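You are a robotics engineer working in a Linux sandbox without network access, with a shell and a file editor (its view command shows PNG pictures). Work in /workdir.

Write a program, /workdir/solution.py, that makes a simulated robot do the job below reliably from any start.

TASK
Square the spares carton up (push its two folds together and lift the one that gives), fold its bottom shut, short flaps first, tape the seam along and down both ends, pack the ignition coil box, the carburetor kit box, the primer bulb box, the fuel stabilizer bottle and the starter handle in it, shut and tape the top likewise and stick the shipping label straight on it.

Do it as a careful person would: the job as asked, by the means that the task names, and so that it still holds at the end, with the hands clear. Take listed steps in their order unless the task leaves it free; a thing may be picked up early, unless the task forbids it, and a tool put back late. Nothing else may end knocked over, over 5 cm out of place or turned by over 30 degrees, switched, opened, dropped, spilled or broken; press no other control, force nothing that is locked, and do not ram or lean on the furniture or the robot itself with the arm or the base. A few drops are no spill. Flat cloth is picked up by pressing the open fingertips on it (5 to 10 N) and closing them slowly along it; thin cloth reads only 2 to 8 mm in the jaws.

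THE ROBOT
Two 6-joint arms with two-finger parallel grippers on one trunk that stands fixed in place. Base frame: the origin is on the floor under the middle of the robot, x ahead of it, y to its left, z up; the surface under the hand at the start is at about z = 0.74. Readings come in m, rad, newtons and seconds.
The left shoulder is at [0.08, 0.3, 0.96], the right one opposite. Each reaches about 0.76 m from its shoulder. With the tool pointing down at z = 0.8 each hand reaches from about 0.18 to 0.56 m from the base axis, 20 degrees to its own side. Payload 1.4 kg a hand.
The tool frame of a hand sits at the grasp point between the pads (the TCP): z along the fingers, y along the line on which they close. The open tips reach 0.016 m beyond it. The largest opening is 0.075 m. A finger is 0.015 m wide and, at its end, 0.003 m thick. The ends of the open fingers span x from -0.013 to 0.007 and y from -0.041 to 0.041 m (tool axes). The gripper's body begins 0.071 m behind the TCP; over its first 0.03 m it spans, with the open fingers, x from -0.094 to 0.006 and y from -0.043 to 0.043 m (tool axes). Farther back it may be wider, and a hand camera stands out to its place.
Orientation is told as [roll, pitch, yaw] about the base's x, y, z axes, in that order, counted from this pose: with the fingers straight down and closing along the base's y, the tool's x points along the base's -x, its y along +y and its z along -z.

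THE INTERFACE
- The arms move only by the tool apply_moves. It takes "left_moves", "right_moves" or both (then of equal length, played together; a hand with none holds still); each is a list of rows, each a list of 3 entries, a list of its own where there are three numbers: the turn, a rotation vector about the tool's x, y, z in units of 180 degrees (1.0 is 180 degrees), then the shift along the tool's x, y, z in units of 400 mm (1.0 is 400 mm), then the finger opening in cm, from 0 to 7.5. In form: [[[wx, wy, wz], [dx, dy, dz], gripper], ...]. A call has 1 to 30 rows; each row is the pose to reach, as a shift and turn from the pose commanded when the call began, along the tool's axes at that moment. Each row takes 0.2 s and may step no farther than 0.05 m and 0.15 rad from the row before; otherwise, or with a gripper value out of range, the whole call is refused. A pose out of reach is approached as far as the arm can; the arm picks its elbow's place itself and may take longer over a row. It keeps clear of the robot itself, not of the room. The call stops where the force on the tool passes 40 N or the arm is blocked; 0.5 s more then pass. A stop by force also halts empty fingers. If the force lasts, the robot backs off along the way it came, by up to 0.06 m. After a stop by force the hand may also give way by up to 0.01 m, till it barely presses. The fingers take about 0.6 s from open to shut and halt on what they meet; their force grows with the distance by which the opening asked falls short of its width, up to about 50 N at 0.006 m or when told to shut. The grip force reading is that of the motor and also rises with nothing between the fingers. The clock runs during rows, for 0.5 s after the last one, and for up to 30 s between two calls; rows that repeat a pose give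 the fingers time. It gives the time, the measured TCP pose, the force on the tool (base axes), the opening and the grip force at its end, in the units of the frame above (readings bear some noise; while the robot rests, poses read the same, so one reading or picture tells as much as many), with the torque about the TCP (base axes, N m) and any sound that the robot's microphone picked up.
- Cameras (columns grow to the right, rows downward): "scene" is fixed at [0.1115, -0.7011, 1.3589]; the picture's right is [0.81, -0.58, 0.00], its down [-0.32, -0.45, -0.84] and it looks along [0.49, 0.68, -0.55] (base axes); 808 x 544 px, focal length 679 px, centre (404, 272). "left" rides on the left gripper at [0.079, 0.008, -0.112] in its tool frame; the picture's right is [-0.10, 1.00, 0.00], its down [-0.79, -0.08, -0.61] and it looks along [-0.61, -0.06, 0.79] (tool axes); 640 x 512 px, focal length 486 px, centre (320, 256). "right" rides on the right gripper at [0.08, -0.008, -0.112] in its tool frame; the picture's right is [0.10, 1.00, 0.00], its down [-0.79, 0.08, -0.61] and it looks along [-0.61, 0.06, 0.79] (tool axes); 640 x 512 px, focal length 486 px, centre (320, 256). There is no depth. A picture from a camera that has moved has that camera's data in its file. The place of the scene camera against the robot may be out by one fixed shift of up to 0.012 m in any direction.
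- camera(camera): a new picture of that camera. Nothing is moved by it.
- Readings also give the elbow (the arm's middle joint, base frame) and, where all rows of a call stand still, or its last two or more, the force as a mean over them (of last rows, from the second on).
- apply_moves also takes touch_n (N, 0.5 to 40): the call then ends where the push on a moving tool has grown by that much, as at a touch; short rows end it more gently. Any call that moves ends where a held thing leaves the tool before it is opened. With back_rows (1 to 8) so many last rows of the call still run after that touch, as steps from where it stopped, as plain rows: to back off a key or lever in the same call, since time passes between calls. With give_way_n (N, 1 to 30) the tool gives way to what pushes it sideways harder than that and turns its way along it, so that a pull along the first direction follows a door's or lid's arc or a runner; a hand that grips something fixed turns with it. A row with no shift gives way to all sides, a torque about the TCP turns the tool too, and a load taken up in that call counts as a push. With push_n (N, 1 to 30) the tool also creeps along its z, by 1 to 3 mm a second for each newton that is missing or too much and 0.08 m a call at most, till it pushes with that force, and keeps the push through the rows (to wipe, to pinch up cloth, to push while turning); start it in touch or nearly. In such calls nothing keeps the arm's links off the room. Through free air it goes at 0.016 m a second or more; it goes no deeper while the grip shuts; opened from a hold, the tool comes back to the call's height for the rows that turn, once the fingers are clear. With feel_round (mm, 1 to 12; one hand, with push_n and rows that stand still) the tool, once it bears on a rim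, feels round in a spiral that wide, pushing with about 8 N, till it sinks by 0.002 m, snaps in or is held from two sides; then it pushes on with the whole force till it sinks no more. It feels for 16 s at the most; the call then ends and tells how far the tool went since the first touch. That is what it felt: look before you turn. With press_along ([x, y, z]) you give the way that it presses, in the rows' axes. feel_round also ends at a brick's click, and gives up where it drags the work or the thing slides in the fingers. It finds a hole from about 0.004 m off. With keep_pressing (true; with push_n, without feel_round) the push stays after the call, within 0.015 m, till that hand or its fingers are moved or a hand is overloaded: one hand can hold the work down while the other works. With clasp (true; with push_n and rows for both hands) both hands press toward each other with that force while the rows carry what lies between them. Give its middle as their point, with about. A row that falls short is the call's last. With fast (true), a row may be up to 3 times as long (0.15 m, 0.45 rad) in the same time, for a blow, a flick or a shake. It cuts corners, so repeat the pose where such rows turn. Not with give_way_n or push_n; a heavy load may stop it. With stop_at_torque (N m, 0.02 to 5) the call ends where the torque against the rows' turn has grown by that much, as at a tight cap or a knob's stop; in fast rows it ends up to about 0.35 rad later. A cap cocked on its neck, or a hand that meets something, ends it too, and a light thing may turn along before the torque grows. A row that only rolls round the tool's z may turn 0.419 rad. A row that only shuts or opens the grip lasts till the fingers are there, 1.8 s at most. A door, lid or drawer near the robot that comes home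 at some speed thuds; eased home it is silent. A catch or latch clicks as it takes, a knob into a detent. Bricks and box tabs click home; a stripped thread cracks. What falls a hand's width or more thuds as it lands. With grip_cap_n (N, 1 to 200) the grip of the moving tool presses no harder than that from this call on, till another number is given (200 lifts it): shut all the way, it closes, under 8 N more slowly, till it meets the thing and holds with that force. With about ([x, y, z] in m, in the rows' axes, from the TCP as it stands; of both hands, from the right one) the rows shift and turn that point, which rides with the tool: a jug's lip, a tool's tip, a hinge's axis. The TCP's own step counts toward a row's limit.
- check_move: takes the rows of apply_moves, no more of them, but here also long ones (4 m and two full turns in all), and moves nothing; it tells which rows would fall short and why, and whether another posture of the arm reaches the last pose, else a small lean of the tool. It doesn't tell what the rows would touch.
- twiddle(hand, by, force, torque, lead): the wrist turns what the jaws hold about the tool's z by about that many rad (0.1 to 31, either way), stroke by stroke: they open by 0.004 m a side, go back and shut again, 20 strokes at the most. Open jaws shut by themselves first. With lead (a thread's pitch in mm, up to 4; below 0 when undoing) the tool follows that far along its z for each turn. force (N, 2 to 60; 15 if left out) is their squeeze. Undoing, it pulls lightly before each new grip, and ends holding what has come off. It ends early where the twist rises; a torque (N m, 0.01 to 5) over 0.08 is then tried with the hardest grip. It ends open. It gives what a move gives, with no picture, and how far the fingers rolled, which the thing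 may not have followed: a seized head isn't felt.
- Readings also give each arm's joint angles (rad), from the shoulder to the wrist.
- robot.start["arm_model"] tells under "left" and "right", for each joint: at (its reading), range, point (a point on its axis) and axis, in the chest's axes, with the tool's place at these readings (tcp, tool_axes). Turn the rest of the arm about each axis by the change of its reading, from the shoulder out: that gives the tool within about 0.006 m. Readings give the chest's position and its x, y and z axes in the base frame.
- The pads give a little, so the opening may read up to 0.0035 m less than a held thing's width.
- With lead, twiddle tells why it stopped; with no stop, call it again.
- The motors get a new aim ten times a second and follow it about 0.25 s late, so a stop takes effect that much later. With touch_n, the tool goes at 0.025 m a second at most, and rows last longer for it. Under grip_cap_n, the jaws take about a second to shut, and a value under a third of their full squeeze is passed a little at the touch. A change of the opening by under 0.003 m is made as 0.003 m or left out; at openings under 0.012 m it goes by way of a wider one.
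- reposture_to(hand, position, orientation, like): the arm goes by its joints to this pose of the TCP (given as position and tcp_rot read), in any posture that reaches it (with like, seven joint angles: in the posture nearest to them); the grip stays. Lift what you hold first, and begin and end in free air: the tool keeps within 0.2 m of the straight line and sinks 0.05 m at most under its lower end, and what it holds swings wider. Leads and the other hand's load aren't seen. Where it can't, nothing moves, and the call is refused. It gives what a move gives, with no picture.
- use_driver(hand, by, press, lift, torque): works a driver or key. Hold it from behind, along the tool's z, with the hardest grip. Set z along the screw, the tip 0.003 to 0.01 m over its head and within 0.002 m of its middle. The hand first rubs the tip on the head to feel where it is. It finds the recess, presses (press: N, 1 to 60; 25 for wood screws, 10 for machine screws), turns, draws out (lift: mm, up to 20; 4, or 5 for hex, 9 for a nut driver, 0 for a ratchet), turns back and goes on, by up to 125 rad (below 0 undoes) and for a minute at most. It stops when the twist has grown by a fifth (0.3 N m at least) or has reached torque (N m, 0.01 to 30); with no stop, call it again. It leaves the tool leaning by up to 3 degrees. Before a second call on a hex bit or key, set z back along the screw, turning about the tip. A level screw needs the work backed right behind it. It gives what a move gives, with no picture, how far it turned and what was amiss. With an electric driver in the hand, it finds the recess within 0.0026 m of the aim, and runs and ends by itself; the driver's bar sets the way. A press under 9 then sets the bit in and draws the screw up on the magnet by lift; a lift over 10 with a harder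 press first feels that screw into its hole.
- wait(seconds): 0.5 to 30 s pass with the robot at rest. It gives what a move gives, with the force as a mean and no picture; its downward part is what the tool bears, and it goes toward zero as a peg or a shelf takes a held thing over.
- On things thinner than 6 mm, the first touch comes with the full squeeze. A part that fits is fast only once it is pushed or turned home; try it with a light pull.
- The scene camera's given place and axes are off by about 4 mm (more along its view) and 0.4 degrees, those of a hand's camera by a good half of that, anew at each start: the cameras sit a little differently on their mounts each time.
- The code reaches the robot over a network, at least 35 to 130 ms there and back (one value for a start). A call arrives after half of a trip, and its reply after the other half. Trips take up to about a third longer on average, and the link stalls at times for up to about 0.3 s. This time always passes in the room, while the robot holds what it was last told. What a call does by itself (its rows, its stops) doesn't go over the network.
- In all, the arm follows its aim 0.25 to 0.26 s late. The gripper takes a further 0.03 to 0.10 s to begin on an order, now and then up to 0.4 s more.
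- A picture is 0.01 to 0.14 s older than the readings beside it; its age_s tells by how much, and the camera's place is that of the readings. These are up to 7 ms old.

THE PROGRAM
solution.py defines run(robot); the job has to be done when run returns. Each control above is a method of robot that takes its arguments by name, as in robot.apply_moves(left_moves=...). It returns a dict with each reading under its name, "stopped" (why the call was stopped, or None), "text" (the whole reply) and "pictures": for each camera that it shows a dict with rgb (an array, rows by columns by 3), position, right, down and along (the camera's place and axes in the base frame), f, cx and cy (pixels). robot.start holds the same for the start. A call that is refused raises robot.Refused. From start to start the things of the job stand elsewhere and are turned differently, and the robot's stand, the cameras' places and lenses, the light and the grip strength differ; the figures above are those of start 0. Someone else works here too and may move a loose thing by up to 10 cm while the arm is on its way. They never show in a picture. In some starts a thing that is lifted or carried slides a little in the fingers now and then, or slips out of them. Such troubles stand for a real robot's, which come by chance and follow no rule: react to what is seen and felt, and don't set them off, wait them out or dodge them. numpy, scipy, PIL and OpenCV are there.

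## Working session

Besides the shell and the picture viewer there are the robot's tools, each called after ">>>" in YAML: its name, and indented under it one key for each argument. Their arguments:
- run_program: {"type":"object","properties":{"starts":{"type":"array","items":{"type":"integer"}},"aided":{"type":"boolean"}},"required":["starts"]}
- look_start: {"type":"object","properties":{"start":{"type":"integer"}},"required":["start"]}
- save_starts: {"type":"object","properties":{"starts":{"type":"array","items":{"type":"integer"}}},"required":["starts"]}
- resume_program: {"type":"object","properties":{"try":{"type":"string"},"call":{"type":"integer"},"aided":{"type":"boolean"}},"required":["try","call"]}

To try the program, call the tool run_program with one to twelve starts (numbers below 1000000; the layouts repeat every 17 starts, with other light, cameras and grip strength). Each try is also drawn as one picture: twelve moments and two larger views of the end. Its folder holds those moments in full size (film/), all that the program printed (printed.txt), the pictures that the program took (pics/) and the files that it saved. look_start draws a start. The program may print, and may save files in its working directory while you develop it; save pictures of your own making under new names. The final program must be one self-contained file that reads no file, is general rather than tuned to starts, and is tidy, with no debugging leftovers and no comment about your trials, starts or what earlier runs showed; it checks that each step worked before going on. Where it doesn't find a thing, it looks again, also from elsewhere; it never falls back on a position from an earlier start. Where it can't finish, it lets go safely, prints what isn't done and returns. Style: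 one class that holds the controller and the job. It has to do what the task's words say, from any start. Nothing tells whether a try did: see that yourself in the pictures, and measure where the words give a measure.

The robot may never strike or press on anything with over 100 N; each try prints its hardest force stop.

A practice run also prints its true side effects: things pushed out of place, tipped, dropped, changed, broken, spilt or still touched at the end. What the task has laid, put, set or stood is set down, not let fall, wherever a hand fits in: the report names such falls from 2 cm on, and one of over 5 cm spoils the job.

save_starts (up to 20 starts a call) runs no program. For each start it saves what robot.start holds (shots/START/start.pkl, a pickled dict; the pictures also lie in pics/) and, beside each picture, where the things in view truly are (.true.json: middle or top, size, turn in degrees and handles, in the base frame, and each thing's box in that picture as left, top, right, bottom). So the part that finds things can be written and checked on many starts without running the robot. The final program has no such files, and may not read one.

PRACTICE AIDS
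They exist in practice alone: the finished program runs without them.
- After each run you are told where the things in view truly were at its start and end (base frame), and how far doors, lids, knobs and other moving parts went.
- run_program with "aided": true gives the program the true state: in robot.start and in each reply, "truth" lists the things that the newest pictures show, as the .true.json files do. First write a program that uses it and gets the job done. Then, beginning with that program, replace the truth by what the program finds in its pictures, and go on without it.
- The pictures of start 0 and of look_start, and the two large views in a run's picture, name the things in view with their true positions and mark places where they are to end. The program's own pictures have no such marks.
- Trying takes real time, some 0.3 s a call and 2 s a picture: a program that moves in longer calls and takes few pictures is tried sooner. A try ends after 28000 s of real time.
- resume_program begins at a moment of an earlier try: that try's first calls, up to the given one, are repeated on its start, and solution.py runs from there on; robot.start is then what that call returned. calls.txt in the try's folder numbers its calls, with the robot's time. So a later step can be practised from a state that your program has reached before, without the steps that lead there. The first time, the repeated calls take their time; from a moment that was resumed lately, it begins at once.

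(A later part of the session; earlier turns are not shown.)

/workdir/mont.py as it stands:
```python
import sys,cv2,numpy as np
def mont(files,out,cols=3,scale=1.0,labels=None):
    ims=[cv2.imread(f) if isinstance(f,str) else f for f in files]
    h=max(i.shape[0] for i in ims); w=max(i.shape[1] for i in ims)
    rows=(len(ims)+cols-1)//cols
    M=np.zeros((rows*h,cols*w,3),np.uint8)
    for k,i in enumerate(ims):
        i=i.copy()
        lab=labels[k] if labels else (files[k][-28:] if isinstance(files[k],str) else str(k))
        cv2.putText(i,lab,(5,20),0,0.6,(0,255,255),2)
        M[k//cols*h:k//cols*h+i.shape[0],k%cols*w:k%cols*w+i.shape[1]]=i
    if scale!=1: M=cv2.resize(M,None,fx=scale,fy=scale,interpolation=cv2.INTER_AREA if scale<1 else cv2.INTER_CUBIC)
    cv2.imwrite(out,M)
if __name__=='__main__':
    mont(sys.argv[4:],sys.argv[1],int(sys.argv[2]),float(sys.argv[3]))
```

```bash
cd /workdir && cat src/d_move.py
```

```text
class Packer:
    """The controller of both arms, and the job."""

    def __init__(self, robot):
        self.robot, self.reading = robot, robot.start
        chest, chest_axes = np.array(self.reading["chest position"]), np.array(self.reading["chest axes"])
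        self.arm = {h: make_arm(self.reading["arm_model"][h], chest, chest_axes) for h in HANDS}
        self.hand = {h: SimpleNamespace(grip=7.5) for h in HANDS}
        self.turns, self.random, self.failures = tool_turns(), np.random.default_rng(0), 0
        self.things, self.carton, self.maybe, self.scene_error, self.tints = {}, None, [], np.zeros(6), {}
        self.table, self.across, self.slanted, self.pinch = (ZERO, np.eye(3), np.full(3, np.inf)), None, None, None
        self.heard, self.runs, self.empty_grip = "", 0, 0.0
        self.astray, self.doubts, self.homes, self.sealed = None, Counter(), {}, set()
        for h in HANDS:
            (p, R), (eye, axes) = self.read_pose(h), camera_pose(self.reading["pictures"][h])
            self.arm[h].mount = (eye - p) @ R, R.T @ axes
            self.hold(h)
            self.resync(h)

    # ------------------------------------------------------------ where the arms are

    def angles(self, h):
        return np.array(self.reading[h + "_joint angles"])[JOINTS]

    def read_pose(self, h):
        turned = Rotation.from_euler("xyz", self.reading[h + "_tcp_rot"]).as_matrix()
        return np.array(self.reading[h + "_position"]), turned @ DOWN

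    def load_torques(self, h, q, push):
        """The torques about the joints of what the hand carries and of the answer to its push."""
        hand = self.hand[h]
        p, R, P, A = forward(self.arm[h], q)
        return joint_torques(P, A, p + R @ hand.middle, -hand.weight * UP) - joint_torques(P, A, p + R @ hand.contact, push)

    def posture(self, h):
        """The joint angles as they truly are."""
        arm, q = self.arm[h], self.angles(h)
        return q + arm.error[:6] + FLEX * (own_weight(arm, q) + self.load_torques(h, q, self.hand[h].push))[0]

    def pose_at(self, h, q):
        p, R, _, _ = forward(self.arm[h], q)
        return p[0] + self.arm[h].error[6:9], R[0]

    def pose(self, h):
        return self.pose_at(h, self.posture(h))

    def aim(self, h):
        return self.pose_at(h, self.hand[h].q)

    def point(self, h):
        """Where the point that the hand works with is."""
        p, R = self.pose(h)
        return p + R @ self.hand[h].contact

    def felt(self, h):
        """The force with which the hand pushes, from how far it has stayed behind its aim."""
        hand = self.hand[h]
        p, R, P, A = forward(self.arm[h], hand.q)
        levers = np.cross(A[0], p + R @ hand.contact - P[0]) / (STIFFNESS * FRICTION)[:, None]
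        return hand.push + np.linalg.lstsq(levers, (hand.q - self.posture(h)) / FRICTION, rcond=None)[0]

    def solve(self, h, p, R):
        return inverse(self.arm[h], p - self.arm[h].error[6:9], R)

    def resync(self, h):
        hand = self.hand[h]
        hand.push, hand.lag, hand.trim = ZERO, np.zeros(6), np.zeros(6)
        hand.q, hand.command = self.posture(h), self.read_pose(h)

    def aim_here(self, h):
        """Has the motors aim at the pose that the hand has; a call that is cut short leaves their aim unknown."""
        self.resync(h)
        with suppress(self.robot.Refused):
            self.reading = self.robot.reposture_to(hand=h, position=self.reading[h + "_position"],
                                                   orientation=self.reading[h + "_tcp_rot"],
                                                   like=self.reading[h + "_joint angles"])

    def hold(self, h, name=None, grasp=None):
        """Notes what a hand holds, and how."""
        hand = self.hand[h]
        hand.load, hand.grasp, hand.weight, hand.middle, hand.contact, hand.held = name, grasp, 0.0, ZERO, TIP, np.zeros((0, 4))
        if name in WARES:
            ware, (place, axes) = WARES[name], grasp
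            hand.weight, hand.middle = ware.weight, (ware.middle - place) @ axes
            hand.contact = (ROLLER - place) @ axes if name == "tape gun" else TIP
            hand.held = np.c_[(ware.balls[:, :3] - place) @ axes, ware.balls[:, 3]]

    def held_thing(self, h, grasp=None):
        (p, R), (place, axes) = self.pose(h), grasp or self.hand[h].grasp
        return make_thing(p - R @ axes.T @ place, R @ axes.T)

    def check_holds(self):
        """Notes what has left a hand as lying on the table below it."""
        for h, hand in self.hand.items():
            if hand.load in WARES and self.reading[h + "_width"] < jaw_width(hand.load, hand.grasp) - 0.012:
                name, thing = hand.load, self.held_thing(h)
                self.things[name], self.astray = lying(name, thing.origin, levelled(thing)), (name, h)
                self.hold(h)
                raise RuntimeError(f"the {name} has slipped out of the {h} hand")
            if hand.load == "label" and self.reading[h + "_grasp_force"] < 1.12 * self.empty_grip:
                self.hold(h)
                raise RuntimeError("the label isn't between the fingers")

    # ------------------------------------------------------------ moving

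    def play(self, rows, strict=False, **options):
        """Runs {hand: (postures, grips, pushes)}, with aims that make up for load, friction and the arms' errors."""
        aims, lags = {}, {}
        for h, (q, grip, push) in rows.items():
            arm, hand = self.arm[h], self.hand[h]
            load, lags[h] = self.load_torques(h, q, push), [hand.lag]
            for step in np.diff(q, axis=0, prepend=[hand.q]):
                lags[h].append(np.clip(lags[h][-1] + step / 0.002, -1, 1))
            motors = (q - arm.error[:6] - FLEX * (own_weight(arm, q) + load) - load / STIFFNESS
                      + FRICTION * lags[h][1:] + hand.trim)
            p, R, _, _ = forward(arm, np.clip(motors, arm.range[:, 0] + 0.01, arm.range[:, 1] - 0.01))
            aims[h] = np.r_[[hand.command[0]], p], np.r_[[hand.command[1]], R]
        shifts = {h: np.diff(p, axis=0) for h, (p, _) in aims.items()}
        turns = {h: rotvec_of(R[:-1].transpose(0, 2, 1) @ R[1:]) for h, (_, R) in aims.items()}
        parts = np.max([np.maximum(norm(shifts[h]) / 0.048, norm(turns[h]) / 0.145) for h in rows], 0).astype(int) + 1
        index, share = np.repeat(np.arange(len(parts)), parts), np.concatenate([np.arange(1, n + 1) / n for n in parts])
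        aims = {h: (p[index] + shifts[h][index] * share[:, None], R[index] @ turn(turns[h][index] * share[:, None]))
                for h, (p, R) in aims.items()}
        first = 0
        while first < len(index):
            steps = {}
            for h, (p, R) in aims.items():
                p0, R0 = self.hand[h].command
                steps[h] = rotvec_of(R0.T @ R[first:first + 30]) / np.pi, (p[first:first + 30] - p0) @ R0 / 0.4
            wide = np.flatnonzero(np.max([norm(w) for w, _ in steps.values()], 0) > 0.9)
            count = wide[0] if len(wide) else min(30, len(index) - first)
            self.reading = self.robot.apply_moves(**options, **{
                h + "_moves": [[w[k].tolist(), d[k].tolist(), float(rows[h][1][index[first + k]])] for k in range(count)]
                for h, (w, d) in steps.items()})
            self.heard += " ".join(re.findall("heard: .*", self.reading["text"]))
            short = re.search(r"out of reach.*?row (\d+)", self.reading["text"])
            first += int(short[1]) if short else count
            for h, (q, grip, push) in rows.items():
                hand, k = self.hand[h], index[first - 1]
                hand.q, hand.grip, hand.push, hand.lag = q[k], grip[k], push[k], lags[h][k + 1]
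                hand.command = aims[h][0][first - 1], aims[h][1][first - 1]
            stopped = self.reading["stopped"]
            reset = [h for h in HANDS if stopped or f"{h} hand out of reach" in self.reading["text"]]
            for h in reset:
                self.aim_here(h)
            self.check_holds()
            if reset and strict:
                raise RuntimeError(stopped or "a hand fell short of its way")
            if reset:
                return False
        return True

    def move(self, ways, speed=0.12, hold=0, strict=True, **options):
        """Moves along straight lines through {hand: [(p, R, grip, push), ...]}; what is left out or None stays."""
        last = {h: (*self.aim(h), self.hand[h].grip, self.hand[h].push) for h in ways}
        rows = {h: [] for h in ways}
        for i in range(max(len(way) for way in ways.values())):
            ends = {}
            for h, way in ways.items():
                given = (*way[min(i, len(way) - 1)], None, None, None)
                ends[h] = [old if new is None else new for old, new in zip(last[h], given)]
            turns = {h: rotvec_of(last[h][1].T @ ends[h][1]) for h in ways}
            count = 1 + int(max(max(norm(ends[h][0] - last[h][0]) / (0.2 * speed), norm(turns[h]) / min(0.12, 2 * speed),
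                                    norm(ends[h][3] - last[h][3]) / 2.5) for h in ways))
            for h, share in product(ways, np.arange(1, count + 1) / count):
                (p0, R0, _, f0), (p1, _, grip, f1) = last[h], ends[h]
                rows[h].append((p0 + (p1 - p0) * share, R0 @ turn(turns[h] * share), grip, f0 + (f1 - f0) * share))
            last = ends
        for h in ways:
            p, R, grip, push = (np.array(part) for part in zip(*rows[h] + rows[h][-1:] * hold))
            q, margin = self.solve(h, p, R)
            if margin.min() < min(-0.04, margin[0] - 0.02):
                raise RuntimeError(f"the {h} hand can't reach where it has to go")
            rows[h] = q, grip, push
        self.play(rows, strict, **options)

    def settle(self, *hands, within=0.0012, rounds=3):
        """Trims the aims till the hands have come to rest where they should, unless they bear on something."""
        for _ in range(rounds):
            rows = {}
            for h in hands:
                hand, (p, R) = self.hand[h], self.aim(h)
                if norm(self.point(h) - p - R @ hand.contact) > within and norm(vec(*self.reading[h + "_ft_force"])) < 14:
                    miss = hand.q - self.posture(h)
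                    hand.trim = hand.trim + np.where(np.abs(miss) > 0.0015, miss, 0)
                    rows[h] = np.array([hand.q] * 2), [hand.grip] * 2, np.array([hand.push] * 2)
            if not rows or not self.play(rows):
                return

    def nudge(self, h, shift=ZERO, grip=None, push=None, **options):
        self.move({h: [(self.aim(h)[0] + shift, None, grip, push)]}, **options)

    def wait(self, seconds):
        self.reading = self.robot.wait(seconds=seconds)

    # ------------------------------------------------------------ keeping clear

    def obstacles(self, *without):
        things = {name: body_of(name, thing) for name, thing in self.things.items()}
        things["carton"] = panels(self.carton) if self.carton else []
        return FURNITURE + [box for name, boxes in things.items() if name not in without for box in boxes]

    def balls(self, h, q=None, grip=None):
        hand = self.hand[h]
        carried = np.r_[hand_balls(SIDE[h], hand.grip if grip is None else grip), hand.held]
        return arm_balls(self.arm[h], hand.q if q is None else q, carried)

    @staticmethod
    def gaps(balls, boxes, other=None):
        """How far each ball (n, m) is from the boxes and from the other arm's balls."""
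        centres, radii = balls
        low, high = centres.min((0, 1)) - 0.09, centres.max((0, 1)) + 0.09
        near = [b for b in boxes if (np.abs(b[0] - (low + high) / 2) < (high - low) / 2 + np.abs(b[1]) @ b[2]).all()]
        gap = box_distance(centres, near).min(-1) if near else np.full(centres.shape[:2], 0.1)
        if other is not None:
            there, sizes = other[0][0], other[1]
            square = (centres ** 2).sum(-1)[..., None] - 2 * centres @ there.T + (there ** 2).sum(-1)
            gap = np.minimum(gap, (np.sqrt(np.maximum(square, 0)) - sizes).min(-1) - 0.008)
        hand = centres[:, :-ARM_BALLS]
        columns = np.hypot(hand[..., 0] - COLUMN[0], np.abs(hand[..., 1]) - COLUMN[1]) - 0.075
        gap[:, :-ARM_BALLS] = np.minimum(gap[:, :-ARM_BALLS], columns + np.maximum(hand[..., 2] - 1.05, 0))
        return gap - radii

    def ease(self, h, p, R, grip, boxes, touched=(), other=None):
        """Rates tool poses: 1 and more is at ease, under 0 is out of reach or in the way of something.

        The fingertips may touch the boxes named so, and the rest of the hand needs less room the nearer it is to them."""
        q, margin = self.solve(h, p, R)
        rating = (margin - 0.02) / 0.12
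        for chunk in np.array_split(np.flatnonzero(rating > 0), 1 + (rating > 0).sum() // 200):
            if len(chunk):
                balls = self.balls(h, q[chunk], grip)
                away = norm(balls[0][0][:, None] - balls[0][0][:4]).min(1)
                need = np.minimum(0.002 + 0.2 * away, 0.015)
                room = np.minimum(self.gaps(balls, boxes, other) / np.maximum(need, 0.006),
                                  np.where(away > 0, (self.gaps(balls, touched) + 0.001) / need, 9))
                rating[chunk] = np.minimum(rating[chunk], room.min(1))
        return rating

    def best(self, h, stages, costs, grip=0):
        """The best candidate and its worth. A stage: the candidates' poses, the boxes to avoid and to touch, other balls."""
        rating, costs = np.full(len(costs), 1.3), costs + 0.15 * min(self.failures, 4) * self.random.random(len(costs))
        for p, R, *_ in stages:
            rating = np.minimum(rating, (self.solve(h, p, R)[1] - 0.02) / 0.12)
        order = np.argsort(costs - rating)
        order = order[rating[order] > 0]
        found, worth = None, -np.inf
        for first in range(0, len(order), 150):
            keep = order[first:first + 150]
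            for p, R, *around in stages:
                keep = keep[(rating[keep] > 0) & (rating[keep] - costs[keep] > worth)]
                if len(keep):
                    rating[keep] = np.minimum(rating[keep], self.ease(h, p[keep], R[keep], grip, *around))
            for k in keep[rating[keep] > 0]:
                if rating[k] - costs[k] > worth:
                    found, worth = k, rating[k] - costs[k]
        return found, worth

    def share(self, options, stages_of):
        """The best of several options {hand: its part in a job}, with each hand's candidate, and its worth."""
        found, worth = None, -np.inf
        for option in options:
            alone = {h: self.best(h, *stages_of(option, h)) for h in option}
            first = min(option, key=lambda h: alone[h][1])
            picks, least = {first: alone[first][0]}, alone[first][1]
            if least > worth and OTHER[first] in option:
                k, (stages, costs) = picks[first], stages_of(option, OTHER[first])
                others = [self.balls(first, self.solve(first, p[k], R[k])[0], 0) for p, R, *_ in stages_of(option, first)[0]]
                picks[OTHER[first]], second = self.best(OTHER[first], [(*s, other) for s, other in zip(stages, others)], costs)
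                least = min(least, second)
            if least > worth:
                found, worth = (option, picks), least
        return found, worth

    def route(self, h, goal, grip):
        """Postures that lead to the goal posture clear of everything, or None. What the hand holds is carried low.

        Near its ends the way may be as tight as they are: for the loose things and for the rest apart."""
        arm, start, grip = self.arm[h], self.hand[h].q, max(grip, self.hand[h].grip)
        groups = [(self.obstacles(*self.things), self.balls(OTHER[h])), (self.obstacles("carton")[len(FURNITURE):],)]
        ends = self.balls(h, np.array([start, goal]), grip)
        end_gaps = np.stack([self.gaps(ends, *group) for group in groups], 1)

        def line(a, b):
            return np.linspace(a, b, int(np.abs(b - a).max() / 0.04) + 2)[1:]

        def margins(q):
            return inverse(arm, *forward(arm, q)[:2])[1]

        def clear(q, room):
            balls = self.balls(h, q, grip)
            need = np.min([gap[:, None] - 0.002 + 0.15 * norm(balls[0] - at) for at, gap in zip(ends[0], end_gaps)], 0)
            gaps = np.array([self.gaps(balls, *group) for group in groups])
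            return (gaps > np.minimum(need, room)).all((0, 2)) & (margins(q) > min(0.08, least) - 0.01)

        def backed_off(q):
            p, R = self.pose_at(h, q)
            shifts = [d * way for d in (0.04, 0.08, 0.12, 0.16) for way in (UP, -R[:, 2], unit(UP - R[:, 2]))]
            near, margin = self.solve(h, p + np.array(shifts), np.array([R] * len(shifts)))
            return near[margin > 0.02]

        def stations(count, room):
            """Postures with room to spare round the straight way, half of them not far over the table."""
            shares = np.clip(self.random.uniform(-0.3, 1.3, (2 * count, 1)), 0, 1)
            q = start + (goal - start) * shares + self.random.normal(0, 0.55 * self.random.random((2 * count, 1)), (2 * count, 6))
            p, R, _, _ = forward(arm, q[count:])
            q[count:] = inverse(arm, np.c_[p[:, :2], self.random.uniform(0.85, 1.15, count)], R)[0]
            q = np.clip(q, arm.range[:, 0] + 0.05, arm.range[:, 1] - 0.05)
            return [posture for part in np.array_split(q, count // 100) for posture in part[clear(part, room + 0.013)]]

        def shortest(nodes, room):
            lengths = (np.abs(nodes[:, None] - nodes) * vec(2, 2, 1.5, 1, 1, 0.8)).max(2)
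            high = 5 * np.maximum(forward(arm, nodes)[0][:, 2] - 0.95, 0) * bool(self.hand[h].load)
            linked = lengths <= np.sort(lengths)[:, :30].max(1, keepdims=True)
            costs, tried = csr_matrix((linked | linked.T) * (lengths + 0.1) * (1 + high + high[:, None])), set()
            for _ in range(400):
                onward, way = dijkstra(costs, indices=1, return_predecessors=True)[1], [0]
                while way[-1] not in (1, -9999):
                    way.append(onward[way[-1]])
                if way[-1] != 1:
                    return None
                for a, b in set(zip(way, way[1:])) - tried:
                    tried.add((a, b))
                    if not clear(line(nodes[a], nodes[b]), room).all():
                        costs[a, b] = costs[b, a] = np.inf
                        way = []
                if way:
                    return np.concatenate([line(nodes[a], nodes[b]) for a, b in zip(way, way[1:])])
            return None

        least = margins(np.array([start, goal])).min()
        for count, room in [(1000, 0.05)] * (self.hand[h].load == "tape gun") + [(300, 0.034), (300, 0.022), (700, 0.022)]:
            if clear(line(start, goal), room).all():
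                return line(start, goal)
            way = shortest(np.array([start, goal, *backed_off(start), *backed_off(goal), *stations(count, room)]), room)
            if way is not None:
                return way
        return None

    def travel(self, h, p, R, grip=None):
        """Takes a hand to a pose through free air."""
        hand = self.hand[h]
        grip = hand.grip if grip is None else grip
        goal, margin = self.solve(h, p, R)
        for _ in range(3 if margin[0] > -0.02 else 0):
            way = self.route(h, goal[0], grip)
            if way is None:
                self.back_off(h)
                continue
            way = np.r_[[hand.q], way]
            places, axes, _, _ = forward(self.arm[h], way)
            steps = np.max([norm(np.diff(places, axis=0)) / 0.045, np.abs(np.diff(way, axis=0)).max(1) / 0.14,
                            norm(rotvec_of(axes[:-1].transpose(0, 2, 1) @ axes[1:])) / 0.135], 0)
            run = np.r_[0, np.cumsum(steps + 1e-9)]
            at = np.r_[np.linspace(0, max(run[-1] - 0.4, 0), int(run[-1]) + 2)[1:], run[-1]]
            q = np.stack([np.interp(at, run, joint) for joint in way.T], 1)
            hand.trim = np.zeros(6)
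            if self.play({h: (q, [grip] * len(q), np.zeros((len(q), 3)))}):
                return
        raise RuntimeError(f"the {h} hand found no free way")

    def reach(self, ways):
        """Takes the hands to the beginnings of their ways on the carton, in whichever order works."""
        for first in sorted(ways, key=lambda h: norm(self.aim(OTHER[h])[0] - ways[h][0][0]), reverse=True):
            if len(ways) > 1 and self.route(first, self.solve(first, *ways[first][0][:2])[0][0], ways[first][0][2]) is not None:
                break
        else:
            self.park(OTHER[first])
        for h in sorted(ways, key=lambda h: h != first):
            self.travel(h, *ways[h][0][:3])
        self.check_carton()

    def back_off(self, h):
        """Takes a hand's push off, and the hand a little way back from what it touches."""
        (p, R), ways = self.pose(h), unit(np.delete(CUBE, 13, 0))
        worth = ways @ unit(UP - R[:, 2] - unit(self.hand[h].push))
        for distance in (0.01, 0.02, 0.04):
            q, margin = self.solve(h, p + distance * ways, np.array([R] * len(ways)))
            gaps = self.gaps(self.balls(h, q), self.obstacles(), self.balls(OTHER[h])).min(1)
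            worth = worth + 40 * np.minimum(gaps, 0.015) + 20 * np.minimum(margin, 0)
        self.move({h: [(p, R, None, ZERO), (p + 0.04 * ways[worth.argmax()],)]}, speed=0.05, strict=False)

    def park(self, h):
        out = 35 * SIDE[h]
        self.travel(h, COLUMN * vec(1, SIDE[h], 1) + 0.25 * level(out) + 1.05 * UP, about(UP, out) @ about(Y, -25) @ DOWN)
```

```bash
cd /workdir && P=runs/116_start139/pics; python3 mont.py v/a.png 4 0.7 $P/730_right.png $P/741_left.png $P/742_right.png $P/756_right.png $P/760_right.png $P/778_right.png $P/796_right.png $P/836_right.png $P/853_right.png $P/857_right.png runs/116_start139/film/08_1268s.png runs/116_start139/film/09_1329s.png; cat $P/760_right.json | head -40
```

```text
{"position": [0.4483, -0.2922, 0.9491], "right": [0.9852, 0.1619, 0.0567], "down": [0.0917, -0.7764, 0.6235], "along": [0.145, -0.6091, -0.7797], "f": 486.4, "cx": 320.0, "cy": 256.0, "age_s": 0.129}
```

View /workdir/v/a.png

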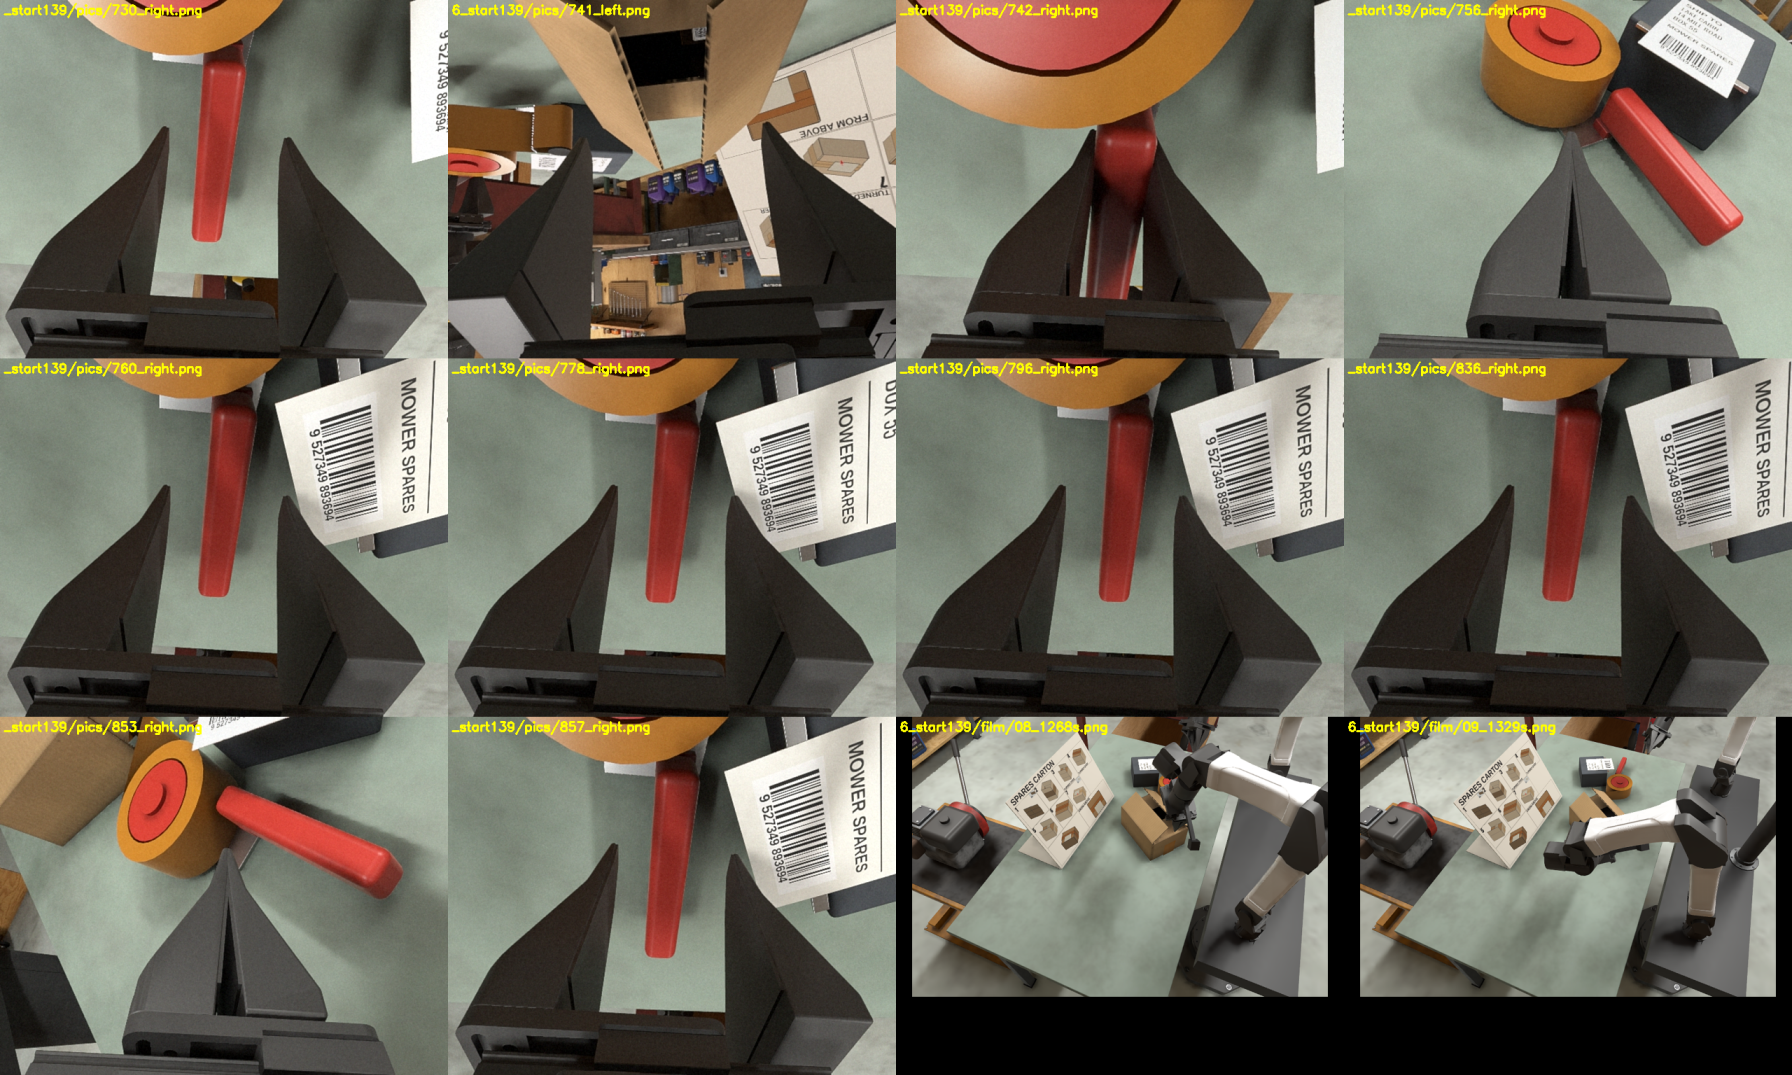

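```bash
cd /workdir && cat runs/116_start157/printed.txt | cut -c1-200;  ls runs/116_start157/pics/*.png | xargs -n1 basename | sort -n | awk -F_ '$1>868' | tr '\n' ' '; sed -n 845,900p runs/116_start157/calls.txt | tr '\n' ';'
```

```text
Trouble: the carton has been moved
Trouble: the carburetor kit box has slipped out of the left hand
Trouble: the primer bulb box wasn't gripped as it should be
Trouble: the starter handle has slipped out of the left hand
Trouble: the label isn't between the fingers
Trouble: the label isn't between the fingers
Trouble: the label isn't between the fingers
Trouble: the label isn't between the fingers
Trouble: the label isn't between the fingers
Trouble: the label isn't between the fingers
Trouble: the label isn't between the fingers
Not done: labelling the carton, making sure of the label
869_left.png 873_scene.png 874_left.png 875_right.png 880_left.png 882_right.png 883_scene.png 887_right.png 896_left.png 898_right.png 899_scene.png 900_scene.png 902_right.png 904_right.png 908_right.png 918_left.png 920_right.png 921_scene.png 922_scene.png 924_right.png 926_right.png 930_right.png 942_left.png 944_right.png 945_scene.png 946_scene.png 948_right.png 950_right.png 954_right.png 964_left.png 966_right.png 967_scene.png 968_scene.png 970_right.png 972_right.png 976_right.png 978_right.png 979_scene.png 992_left.png 994_right.png 995_scene.png 996_scene.png 998_right.png 1000_right.png 1003_scene.png 1004_left.png 1005_right.png 1010_left.png 1012_right.png 1013_scene.png 1017_right.png 1027_left.png 1029_right.png 1030_scene.png 1031_scene.png 1033_right.png 1035_right.png 1038_scene.png 1039_left.png 1040_right.png 1045_left.png 1047_right.png 1048_scene.png 1052_right.png 845 1402.5 s camera;846 1406.6 s apply_moves;847 1406.7 s camera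;848 1406.8 s camera;849 1409.7 s apply_moves;850 1411.7 s apply_moves;851 1416.2 s apply_moves;852 1416.2 s camera;853 1417.3 s apply_moves;854 1418.6 s apply_moves;855 1420.6 s apply_moves;856 1423.0 s apply_moves;857 1423.8 s apply_moves;858 1425.3 s apply_moves;859 1426.9 s apply_moves;860 1430.1 s apply_moves;861 1430.2 s camera;862 1432.8 s apply_moves;863 1432.9 s camera;864 1433.0 s camera;865 1433.3 s camera;866 1436.6 s apply_moves;867 1436.8 s camera;868 1440.1 s apply_moves;869 1440.2 s camera;870 1443.8 s apply_moves;871 1445.8 s apply_moves;872 1451.2 s apply_moves;873 1451.3 s camera;874 1452.3 s apply_moves;875 1453.3 s apply_moves;876 1454.7 s apply_moves;877 1456.6 s apply_moves;878 1459.1 s apply_moves;879 1459.9 s apply_moves;880 1461.5 s apply_moves;881 1463.1 s apply_moves;882 1465.9 s apply_moves;883 1466.0 s camera;884 1468.4 s apply_moves;885 1468.5 s camera;886 1468.6 s camera;887 1469.7 s camera;888 1472.8 s apply_moves;889 1472.8 s camera;890 1476.7 s apply_moves;891 1476.7 s camera;892 1480.9 s apply_moves;893 1482.9 s apply_moves;894 1486.5 s apply_moves;895 1486.5 s camera;896 1487.6 s apply_moves;897 1488.5 s apply_moves;898 1489.5 s apply_moves;899 1490.5 s apply_moves;900 1491.8 s apply_moves;
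```

```bash
cd /workdir && P=runs/116_start157/pics; python3 mont.py v/a.png 4 0.7 $P/887_right.png $P/902_right.png $P/904_right.png $P/908_right.png $P/924_right.png $P/926_right.png $P/930_right.png $P/954_right.png $P/976_right.png $P/1000_right.png $P/1017_right.png $P/1052_right.png
```

```text
(no output)
```

View /workdir/v/a.png

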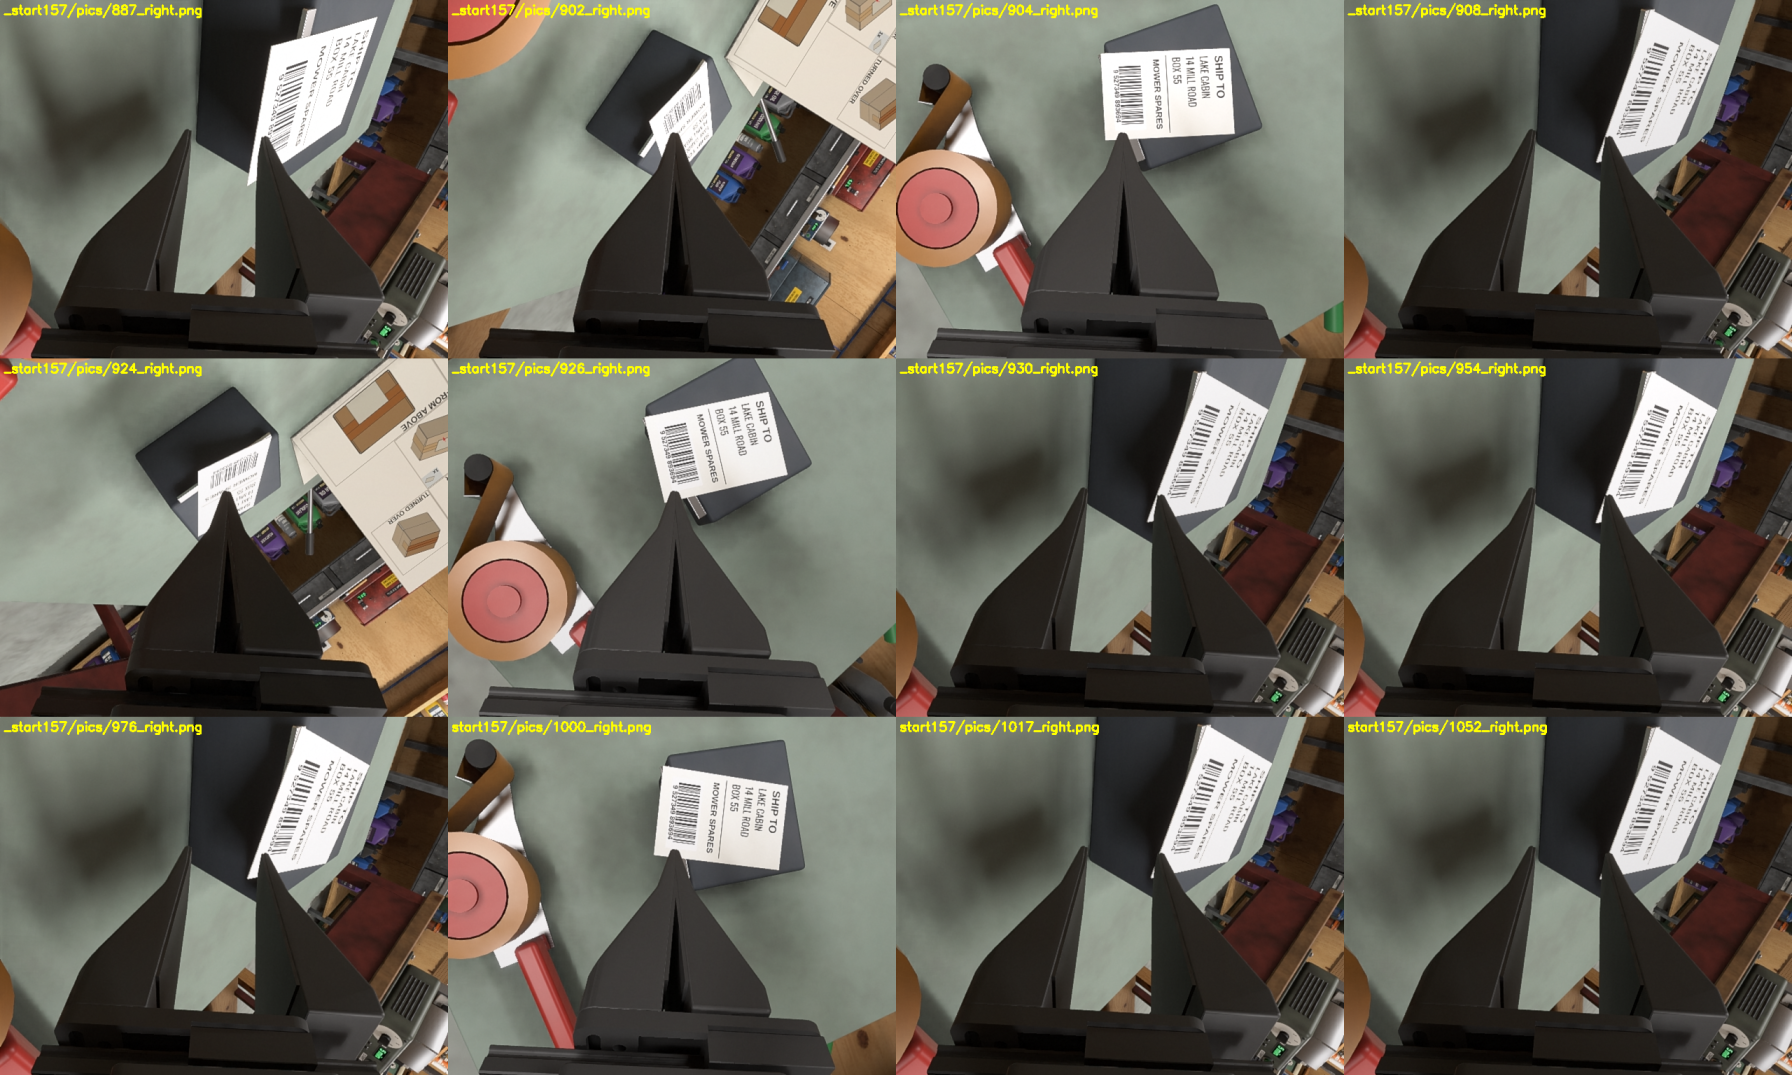

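```bash
cd /workdir && cat e32.py b2.sh rs.sh; cat src/z_dev.py; cat p16.sh; grep -n "def touching" -A8 src/a_geo.py; grep -n "def hand_balls" -A22 src/a_geo.py; grep -n "def box_distance" -A10 src/a_geo.py
```

```text
def run(robot):
    d = Dev(robot)
    try: d.work(d.steps())
    except Exception: print(traceback.format_exc()[-900:])
    d.snap("end")
#!/bin/bash
cat src/[a-y]_*.py src/z_dev.py "$@" > solution.py; python3 -m py_compile solution.py
#!/bin/bash
# rs.sh RUN CALL "first step words" N  -> solution.py continues N steps from there
cat > e34.py <<F
def run(robot):
    d = Dev(robot, state=('$1',$2))
    steps = d.steps(); i = next(i for i, s in enumerate(steps) if "$3" in s[0])
    try: $5; d.work(steps[i:i+$4])
    except Exception: print(traceback.format_exc()[-900:])
    d.snap("end")
F
sed -i 's/try: ; /try: /' e34.py; ./b2.sh e34.py


from scipy.optimize import least_squares
import pickle, os, time as _time, traceback
np.set_printoptions(precision=4, suppress=True, linewidth=220)
_LOG = open("log.txt", "w") if os.getcwd() != "/workdir" else __import__("sys").stdout
_print = print
def print(*a): _LOG.write(" ".join(str(x) for x in a) + "\n"); _LOG.flush()
WN = ["front", "right", "back", "left"]
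class Spy:
    def __init__(s, robot, dev): s.robot, s.dev, s.start, s.Refused = robot, dev, robot.start, robot.Refused
    def __getattr__(s, name):
        def call(**kw):
            r = getattr(s.robot, name)(**kw); s.dev.n += 1; s.dev.upd(r)
            x = [l for l in r.get("text", "").split("\n") if l and not l.startswith(("t:", "left_", "right_", "chest", "right joints", "left joints", "stops so far"))]
            if r.get("stopped") or "out of reach" in r.get("text", ""): print("  STOP", s.dev.n, x)
            elif name != "camera" and x: print("  TEXT", s.dev.n, x)
            return r
        return call
def true_pose(t, n): return vec(*t["centre"][:2], t["yaw"] - 90 * (n == "starter handle"))
class Dev(Packer):
    def __init__(s, robot, state=None):
        s.n = 0; s.k = 0; s.T = {}; s.seen = {}; s.upd(robot.start); s._fake = getattr(robot, "rows", None) == 0
        start = robot.start
        if state:
            first = pickle.load(open(f"/workdir/runs/{state[0]}/pics.pkl", "rb"))
            robot.start = start = dict(first, **{k: v for k, v in start.items() if k != "pictures"})
        else: pickle.dump(start, open("pics.pkl", "wb"))
        super().__init__(Spy(robot, s))
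        if state:
            pickle.dump(first, open("pics.pkl", "wb"))
            f = open(f"/workdir/runs/{state[0]}/states.pkl", "rb"); got = None
            try:
                while True:
                    n, b = pickle.load(f)
                    if n <= state[1]: got = b
            except EOFError: pass
            s.__dict__.update(pickle.loads(got)); s.n = state[1]
            for c in [s.carton, s.across, s.slanted, *s.maybe]:
                if c and not hasattr(c, "taped"): c.taped = ()
            for h in HANDS:
                if not hasattr(s.hand[h], "grasp"): s.hold(h)
    def upd(s, r):
        if r.get("truth"): s.seen = {t["name"].replace("red ", ""): t for t in r["truth"]}; s.T.update(s.seen)
    def keep(s, picture, shot, cover):
        if s._fake: return
        rec = dict(n=s.n, t=s.reading["t"], png=cv2.imencode(".png", shot["rgb"], [16, 1])[1], cover=np.float32(cover), truth=s.seen,
                   **{k: v for k, v in vars(picture).items() if k != "image"})
        picture.n = s.n
        with open("pics.pkl", "ab") as f: pickle.dump(rec, f)
    def off(s, name, thing):
        if name == "carton":
            c = s.true_carton(s.T)
            if c is None: return "?"
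            R = thing.axes @ c.axes.T
            return "%.0f %.0f %.0f mm %.1f deg sk %.0f/%.0f" % (*(1e3 * (thing.origin - c.origin)), np.degrees(rotvec_of(R))[2], thing.skew, c.skew)
        if name not in s.T: return "at %.3f %.3f %.0f" % (*thing.origin[:2], heading(thing.axes[:, 0]))
        t = true_pose(s.T[name], name)
        return "%.0f %.0f mm %.1f deg" % (*(1e3 * (thing.origin[:2] - t[:2])), wrap(heading(thing.axes[:, 0]) - t[2], 180 if "box" in name else 360))
    def judge(s, name, found):
        print("   find", name[:7], f"#{s.n}", " | ".join(s.off(name, t) + " %.2f %d" % (sh, t.seen) for t, sh in sorted(found, key=lambda x: -x[1])[:2]))
    def mark(s, name):
        print("MARK", name, "call", s.n, "t", s.reading["t"], "cpu %.0f" % _time.process_time()); s.save()
    def save(s):
        b = pickle.dumps({k: v for k, v in s.__dict__.items() if k not in ("robot", "reading", "turns") and not k.startswith("_") and not callable(v)})
        with open("states.pkl", "ab") as f: pickle.dump((s.n, b), f)
    def play(s, rows, *a, **kw):
        s.save()
        try: return super().play(rows, *a, **kw)
        finally: s.save()
    def true_carton(s, T=None):
        T = s.seen if T is None else T
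        c = altered(s.carton) if s.carton else make_carton(ZERO, np.eye(3), 2.); c.flaps = c.flaps.copy(); names = {"spares carton": 0}
        for i, w in enumerate(WN):
            if i: names[f"spares carton {w} wall"] = i
            for e, en in enumerate(("bottom", "top")):
                n = f"spares carton {w} {en} flap"; names[n] = 4 + 4 * e + i
                if n in T: c.flaps[e, i] = T[n]["now"]
            if i and f"spares carton {w} wall" in T: a = T[f"spares carton {w} wall"]["now"]; c.skew = 180 - a if i == 2 else a
        c0 = altered(c, origin=ZERO, axes=np.eye(3)); P = panels(c0); A, B = [], []
        for n, k in names.items():
            if n in T:
                A.append(P[k][0]); B.append(T[n]["centre"])
                if k >= 4: A.append(flap_frame(c0, k // 4 - 1, k % 4, 0)[0]); B.append(T[n]["pivot"])
        if len(A) < 4: return None
        A, B = np.array(A), np.array(B); R = Rotation.align_vectors(B - B.mean(0), A - A.mean(0))[0].as_matrix()
        c.axes, c.origin = R, B.mean(0) - R @ A.mean(0); c.known = [k for n, k in names.items() if n in T]
        return c
    def show(s, c):
        if c is None: return "unseen"
        z = c.axes[:, 2]; f = lambda e: " ".join("%d" % c.flaps[e, i] if 4 + 4 * e + i in getattr(c, "known", range(12)) else "?" for i in range(4))
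        return f"at {c.origin.round(3)} x {heading(c.axes[:, 0]):.1f} z {z.round(2)} skew {c.skew:.0f} bot [{f(0)}] top [{f(1)}]"
    def rep(s, *hands):
        for h in hands or HANDS:
            (p, R), (a, Ra) = s.pose(h), s.aim(h)
            print(f"  #{s.n} t={s.reading['t']} {h[0]} pt", s.point(h).round(3), "e", (1e3 * (s.point(h) - a - Ra @ s.hand[h].contact)).round(1), "deg", np.degrees(rotvec_of(R @ Ra.T)).round(1), "F", s.reading[h + "_ft_force"], "w", s.reading[h + "_width"], s.reading[h + "_grasp_force"])
    def snap(s, name, *cams):
        s.k += 1; T = {}
        for c in cams or ("scene",):
            p = s.robot.camera(camera=c)["pictures"][c]; T.update(s.seen)
            cv2.imwrite(f"s{s.k:02d}_{name}_{c}.jpg", np.ascontiguousarray(p["rgb"][:, :, ::-1]), [1, 90])
        c = s.true_carton(T); print("==", name, f"#{s.n}", s.show(c)); return c
    def true_things(s):
        s.things = {n: make_thing(vec(*t["centre"][:2], TABLE if n not in SPARES else t["foot_top_z"][0]), about(UP, true_pose(t, n)[2])) for n, t in s.T.items() if n in SHAPES}
    def trace(s, name, *cams):
        s.snap(name, "scene", *cams); s.rep()
    def sweep(s,works,goal):
        ok=super().sweep(works,goal)
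        if s._fake:
            s.move({w.hand:[w.at(goal)] for w in works})
            for w in works: w.angle=goal
        return ok or s._fake
    def note(s):
        print("    at", " < ".join(f"{f.name}:{f.lineno}" for f in traceback.extract_tb(__import__("sys").exc_info()[2])[::-1][:5]), f"#{s.n}"); s.snap("trouble")
#!/bin/bash
a=(); b=(); i=0; for s in "$@"; do if ((i++ % 2)); then b+=($s); else a+=($s); fi; done
(python3 p16.py ${a[@]} > tmp/o1.txt 2>&1 &  python3 p16.py ${b[@]} > tmp/o2.txt 2>&1; wait); cat tmp/o1.txt tmp/o2.txt | sed 's/#1000000//g;s/  */ /g' | cut -c1-${W:-260}
212:def touching(point, normal, R):
213-    """The TCP's place at which the shut fingertips, turned as R (..., 3, 3), touch a face at this point."""
214-    reach = 0.004 * np.abs(normal @ R[..., 0].T) + 0.003 * np.abs(normal @ R[..., 1].T)
215-    return point - R @ TIP + np.multiply.outer(reach, normal)
176:def hand_balls(side, opening):
177-    """Balls (x, y, z, radius) in the tool's axes that fill the hand; the first four are the fingertips."""
178-    gap = opening / 200
179-    balls = [(x, s * (gap + 0.0015), 0.0135, 0.0025) for s in (-1, 1) for x in (-0.006, 0.0)]
180-    for z, back, radius in ((0.003, -0.011, 0.003), (-0.008, -0.016, 0.004), (-0.02, -0.03, 0.006),
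181-                            (-0.034, -0.05, 0.008), (-0.048, -0.068, 0.01), (-0.062, -0.086, 0.011)):
182-        for x in np.linspace(back + radius, 0.006 - radius, int((0.006 - back) / (2.6 * radius)) + 1):
183-            balls += [(x, s * (gap + radius), z, radius) for s in (-1, 1)]
184-    balls += [(x, y, -0.086, 0.017) for x in (-0.079, -0.044, -0.009) for y in (-0.029, 0, 0.029)]
185-    balls += [(-0.044, 0, -0.115, 0.034), (-0.044, 0, -0.15, 0.034)]
186-    balls += [(0.01, side * 0.004, -0.125, 0.012), (0.035, side * 0.006, -0.125, 0.009),
187-              (0.058, side * 0.007, -0.124, 0.009), (0.087, side * 0.008, -0.123, 0.021)]
188-    return np.array(balls)
189-
190-
191-def arm_balls(arm, q, carried):
192-    """Centres (n, m, 3) and radii (m) of the balls that fill the hand with what it carries, and the arm."""
193-    p, R, P, A = forward(arm, q)
194-    upper, fore = P[:, 2] - P[:, 1], P[:, 3] - P[:, 2]
195-    crank = 0.06 * unit(np.cross(fore, A[:, 1]))
196-    wrist = p + R @ vec(-0.044, 0, -0.167)
197-    links = [P[:, 1] + f * upper for f in (0.3, 0.55, 0.8, 1.0)]
198-    links += [P[:, 2] + f * fore + (1 - f) * crank for f in (0.2, 0.4, 0.6, 0.8, 1.0)]
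88:def box_distance(points, boxes):
89-    """Signed distances of points (..., 3) from boxes (centre, axes, half sizes): (..., boxes)."""
90-    centre, axes, half = (np.array(part) for part in zip(*boxes))
91-    local = points @ axes.transpose(1, 0, 2).reshape(3, -1) - np.einsum("bi,bij->bj", centre, axes).ravel()
92-    out = np.abs(local.reshape(*points.shape[:-1], -1, 3)) - half
93-    beyond = np.maximum(out, 0)
94-    return np.sqrt(np.einsum("...i,...i", beyond, beyond)) + np.minimum(out.max(-1), 0)
95-
96-
97-def moved(boxes, origin, axes):
98-    return [(origin + axes @ c, axes @ R, half) for c, R, half in boxes]
```

```bash
cd /workdir && cat p83.py | head -40; cat p16.py | head -80; cat sub.py
```

```text
from plot import *
import p5,fake
s=12
P=layout(s); P.table=pickle.load(open(f'tmp/table{s}.pkl','rb'))
F=fake.Fake(vars(p5),s); P.robot=F; P.reading=F.start; P._fake=True; P.failures=0; P.maybe=[]; P.tints={}
for h in HANDS: P.arm[h].error=np.zeros(15); P.resync(h)
P.choose_places()
P.things['starter handle']=lying('starter handle',vec(.55,.45),about(UP,107))
P.things['primer bulb box']=lying('primer bulb box',vec(.376,.281),about(UP,151))
flat=opened(P.carton,2.0); path,options=P.plan_sliding(flat,1,0.04)
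zone=[(c.origin, levelled(c), FLAT + 0.01) for c in (shifted(flat, change) for change in path)]
origin, axes, _ = zone[-1]
squaring = [(origin - 0.025 * axes[:, 0], axes, FLAT + vec(0.03, 0.01, 0)),(origin - FLAT[0] * axes[:, 0], axes, vec(0.1, 0.07, 1))]
zone=zone[2:] * bool(path.any()) + squaring + P.work_zone()
name='primer bulb box'; thing=P.things[name]
print('dist',box_distance(thing.origin + SPARES[name].balls[:, :3] @ thing.axes.T, zone).min() - SPARES[name].size[2] / 2)
spots,bear,costs=P.free_spots(name,thing.origin,zone)
for k in range(14): print(spots[k,:2].round(3),bear[k],round(costs[k],2),'inside',box_distance(spots[k],zone).min().round(3), (lambda p:p and round(p.worth,2))(P.plan_move(name,thing,make_thing(spots[k],about(UP,bear[k])))))
print(P.plan_move(name,thing,thing))
im=plot(P,s,500) if 0 else plot(P,s)
# offline: whole job on the kinematic stand-in from the surveyed state, with ideal seeing
from plot import *
import p5,fake
for s in map(int,sys.argv[1:]):
    P=layout(s); P.table=pickle.load(open(f'tmp/table{s}.pkl','rb')); log=[]; p5.print=lambda *a:log.append(' '.join(map(str,a))); t=time.time()
    F=fake.Fake(vars(p5),s); P.robot=F; P.reading=F.start; P._fake=True; P.failures=0; P.maybe=[]; P.tints={}
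    for h in HANDS: P.arm[h].error=np.zeros(15); P.resync(h)
    p5.FLEX=0*FLEX; p5.STIFFNESS=1e3*STIFFNESS; p5.FRICTION=1e-3*FRICTION
    def approach(h,name,grasp,grip): P.travel(h,*gripping(P.things[name],grasp),grip); F.r[h+'_width']=WARES[name].width if name in WARES else .0003
    def see_carton():
        for h in HANDS:
            if not P.hand[h].load: P.view(h,P.carton.origin,.44)
        return []
    P.approach=approach; P.see_carton=see_carton
    p5.tape_depth=lambda *a:1.; P.see_label=lambda:"label feeder"; P.see_pinch=P.check_label=P.check_carton=P.settle=P.rep=P.see=P.see_held=P.trace=P.snap=P.photo=P.save=lambda *a,**k:0
    P.felt=lambda h:P.hand[h].push
    sq=P.square
    def square(*a):
        c=P.carton; sq(*a); P.carton=opened(c,87.); return 0
    P.square=square
    import itertools; snd=itertools.cycle(["rip snap"]); P.sounds=lambda:next(snd); F.r['right_grasp_force']=0
    rt=P.route; Z=[]
    def route(h,goal,grip):
        t0=time.time(); w=rt(h,goal,grip); t0=time.time()-t0
        if w is None or t0>2: Z.append('[%s %.0fs]'%(w is not None,t0))
        if w is not None and P.hand[h].load: Z.append('%s %.2f'%(P.hand[h].load[:3],forward(P.arm[h],w)[0][:,2].max()))
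        return w
    P.route=route
    P.choose_places(); P.work(P.steps()[1:])
    open(f'tmp/fake{s}.txt','w').write('\n'.join(log))
    print(s,*Z) if os.environ.get('Z') else 0
    print(s,'t',P.reading['t'],'cpu %.0f'%(time.time()-t),*[l for l in log if l.startswith(('Trouble','Not','    at'))][:5])
def sub(f,a,b,n=1):
    f='/workdir/src/'+f if '/' not in f and f[1]=='_' else f
    s=open(f).read(); assert a in s,(f,a); open(f,'w').write(s.replace(a,b,n))
```

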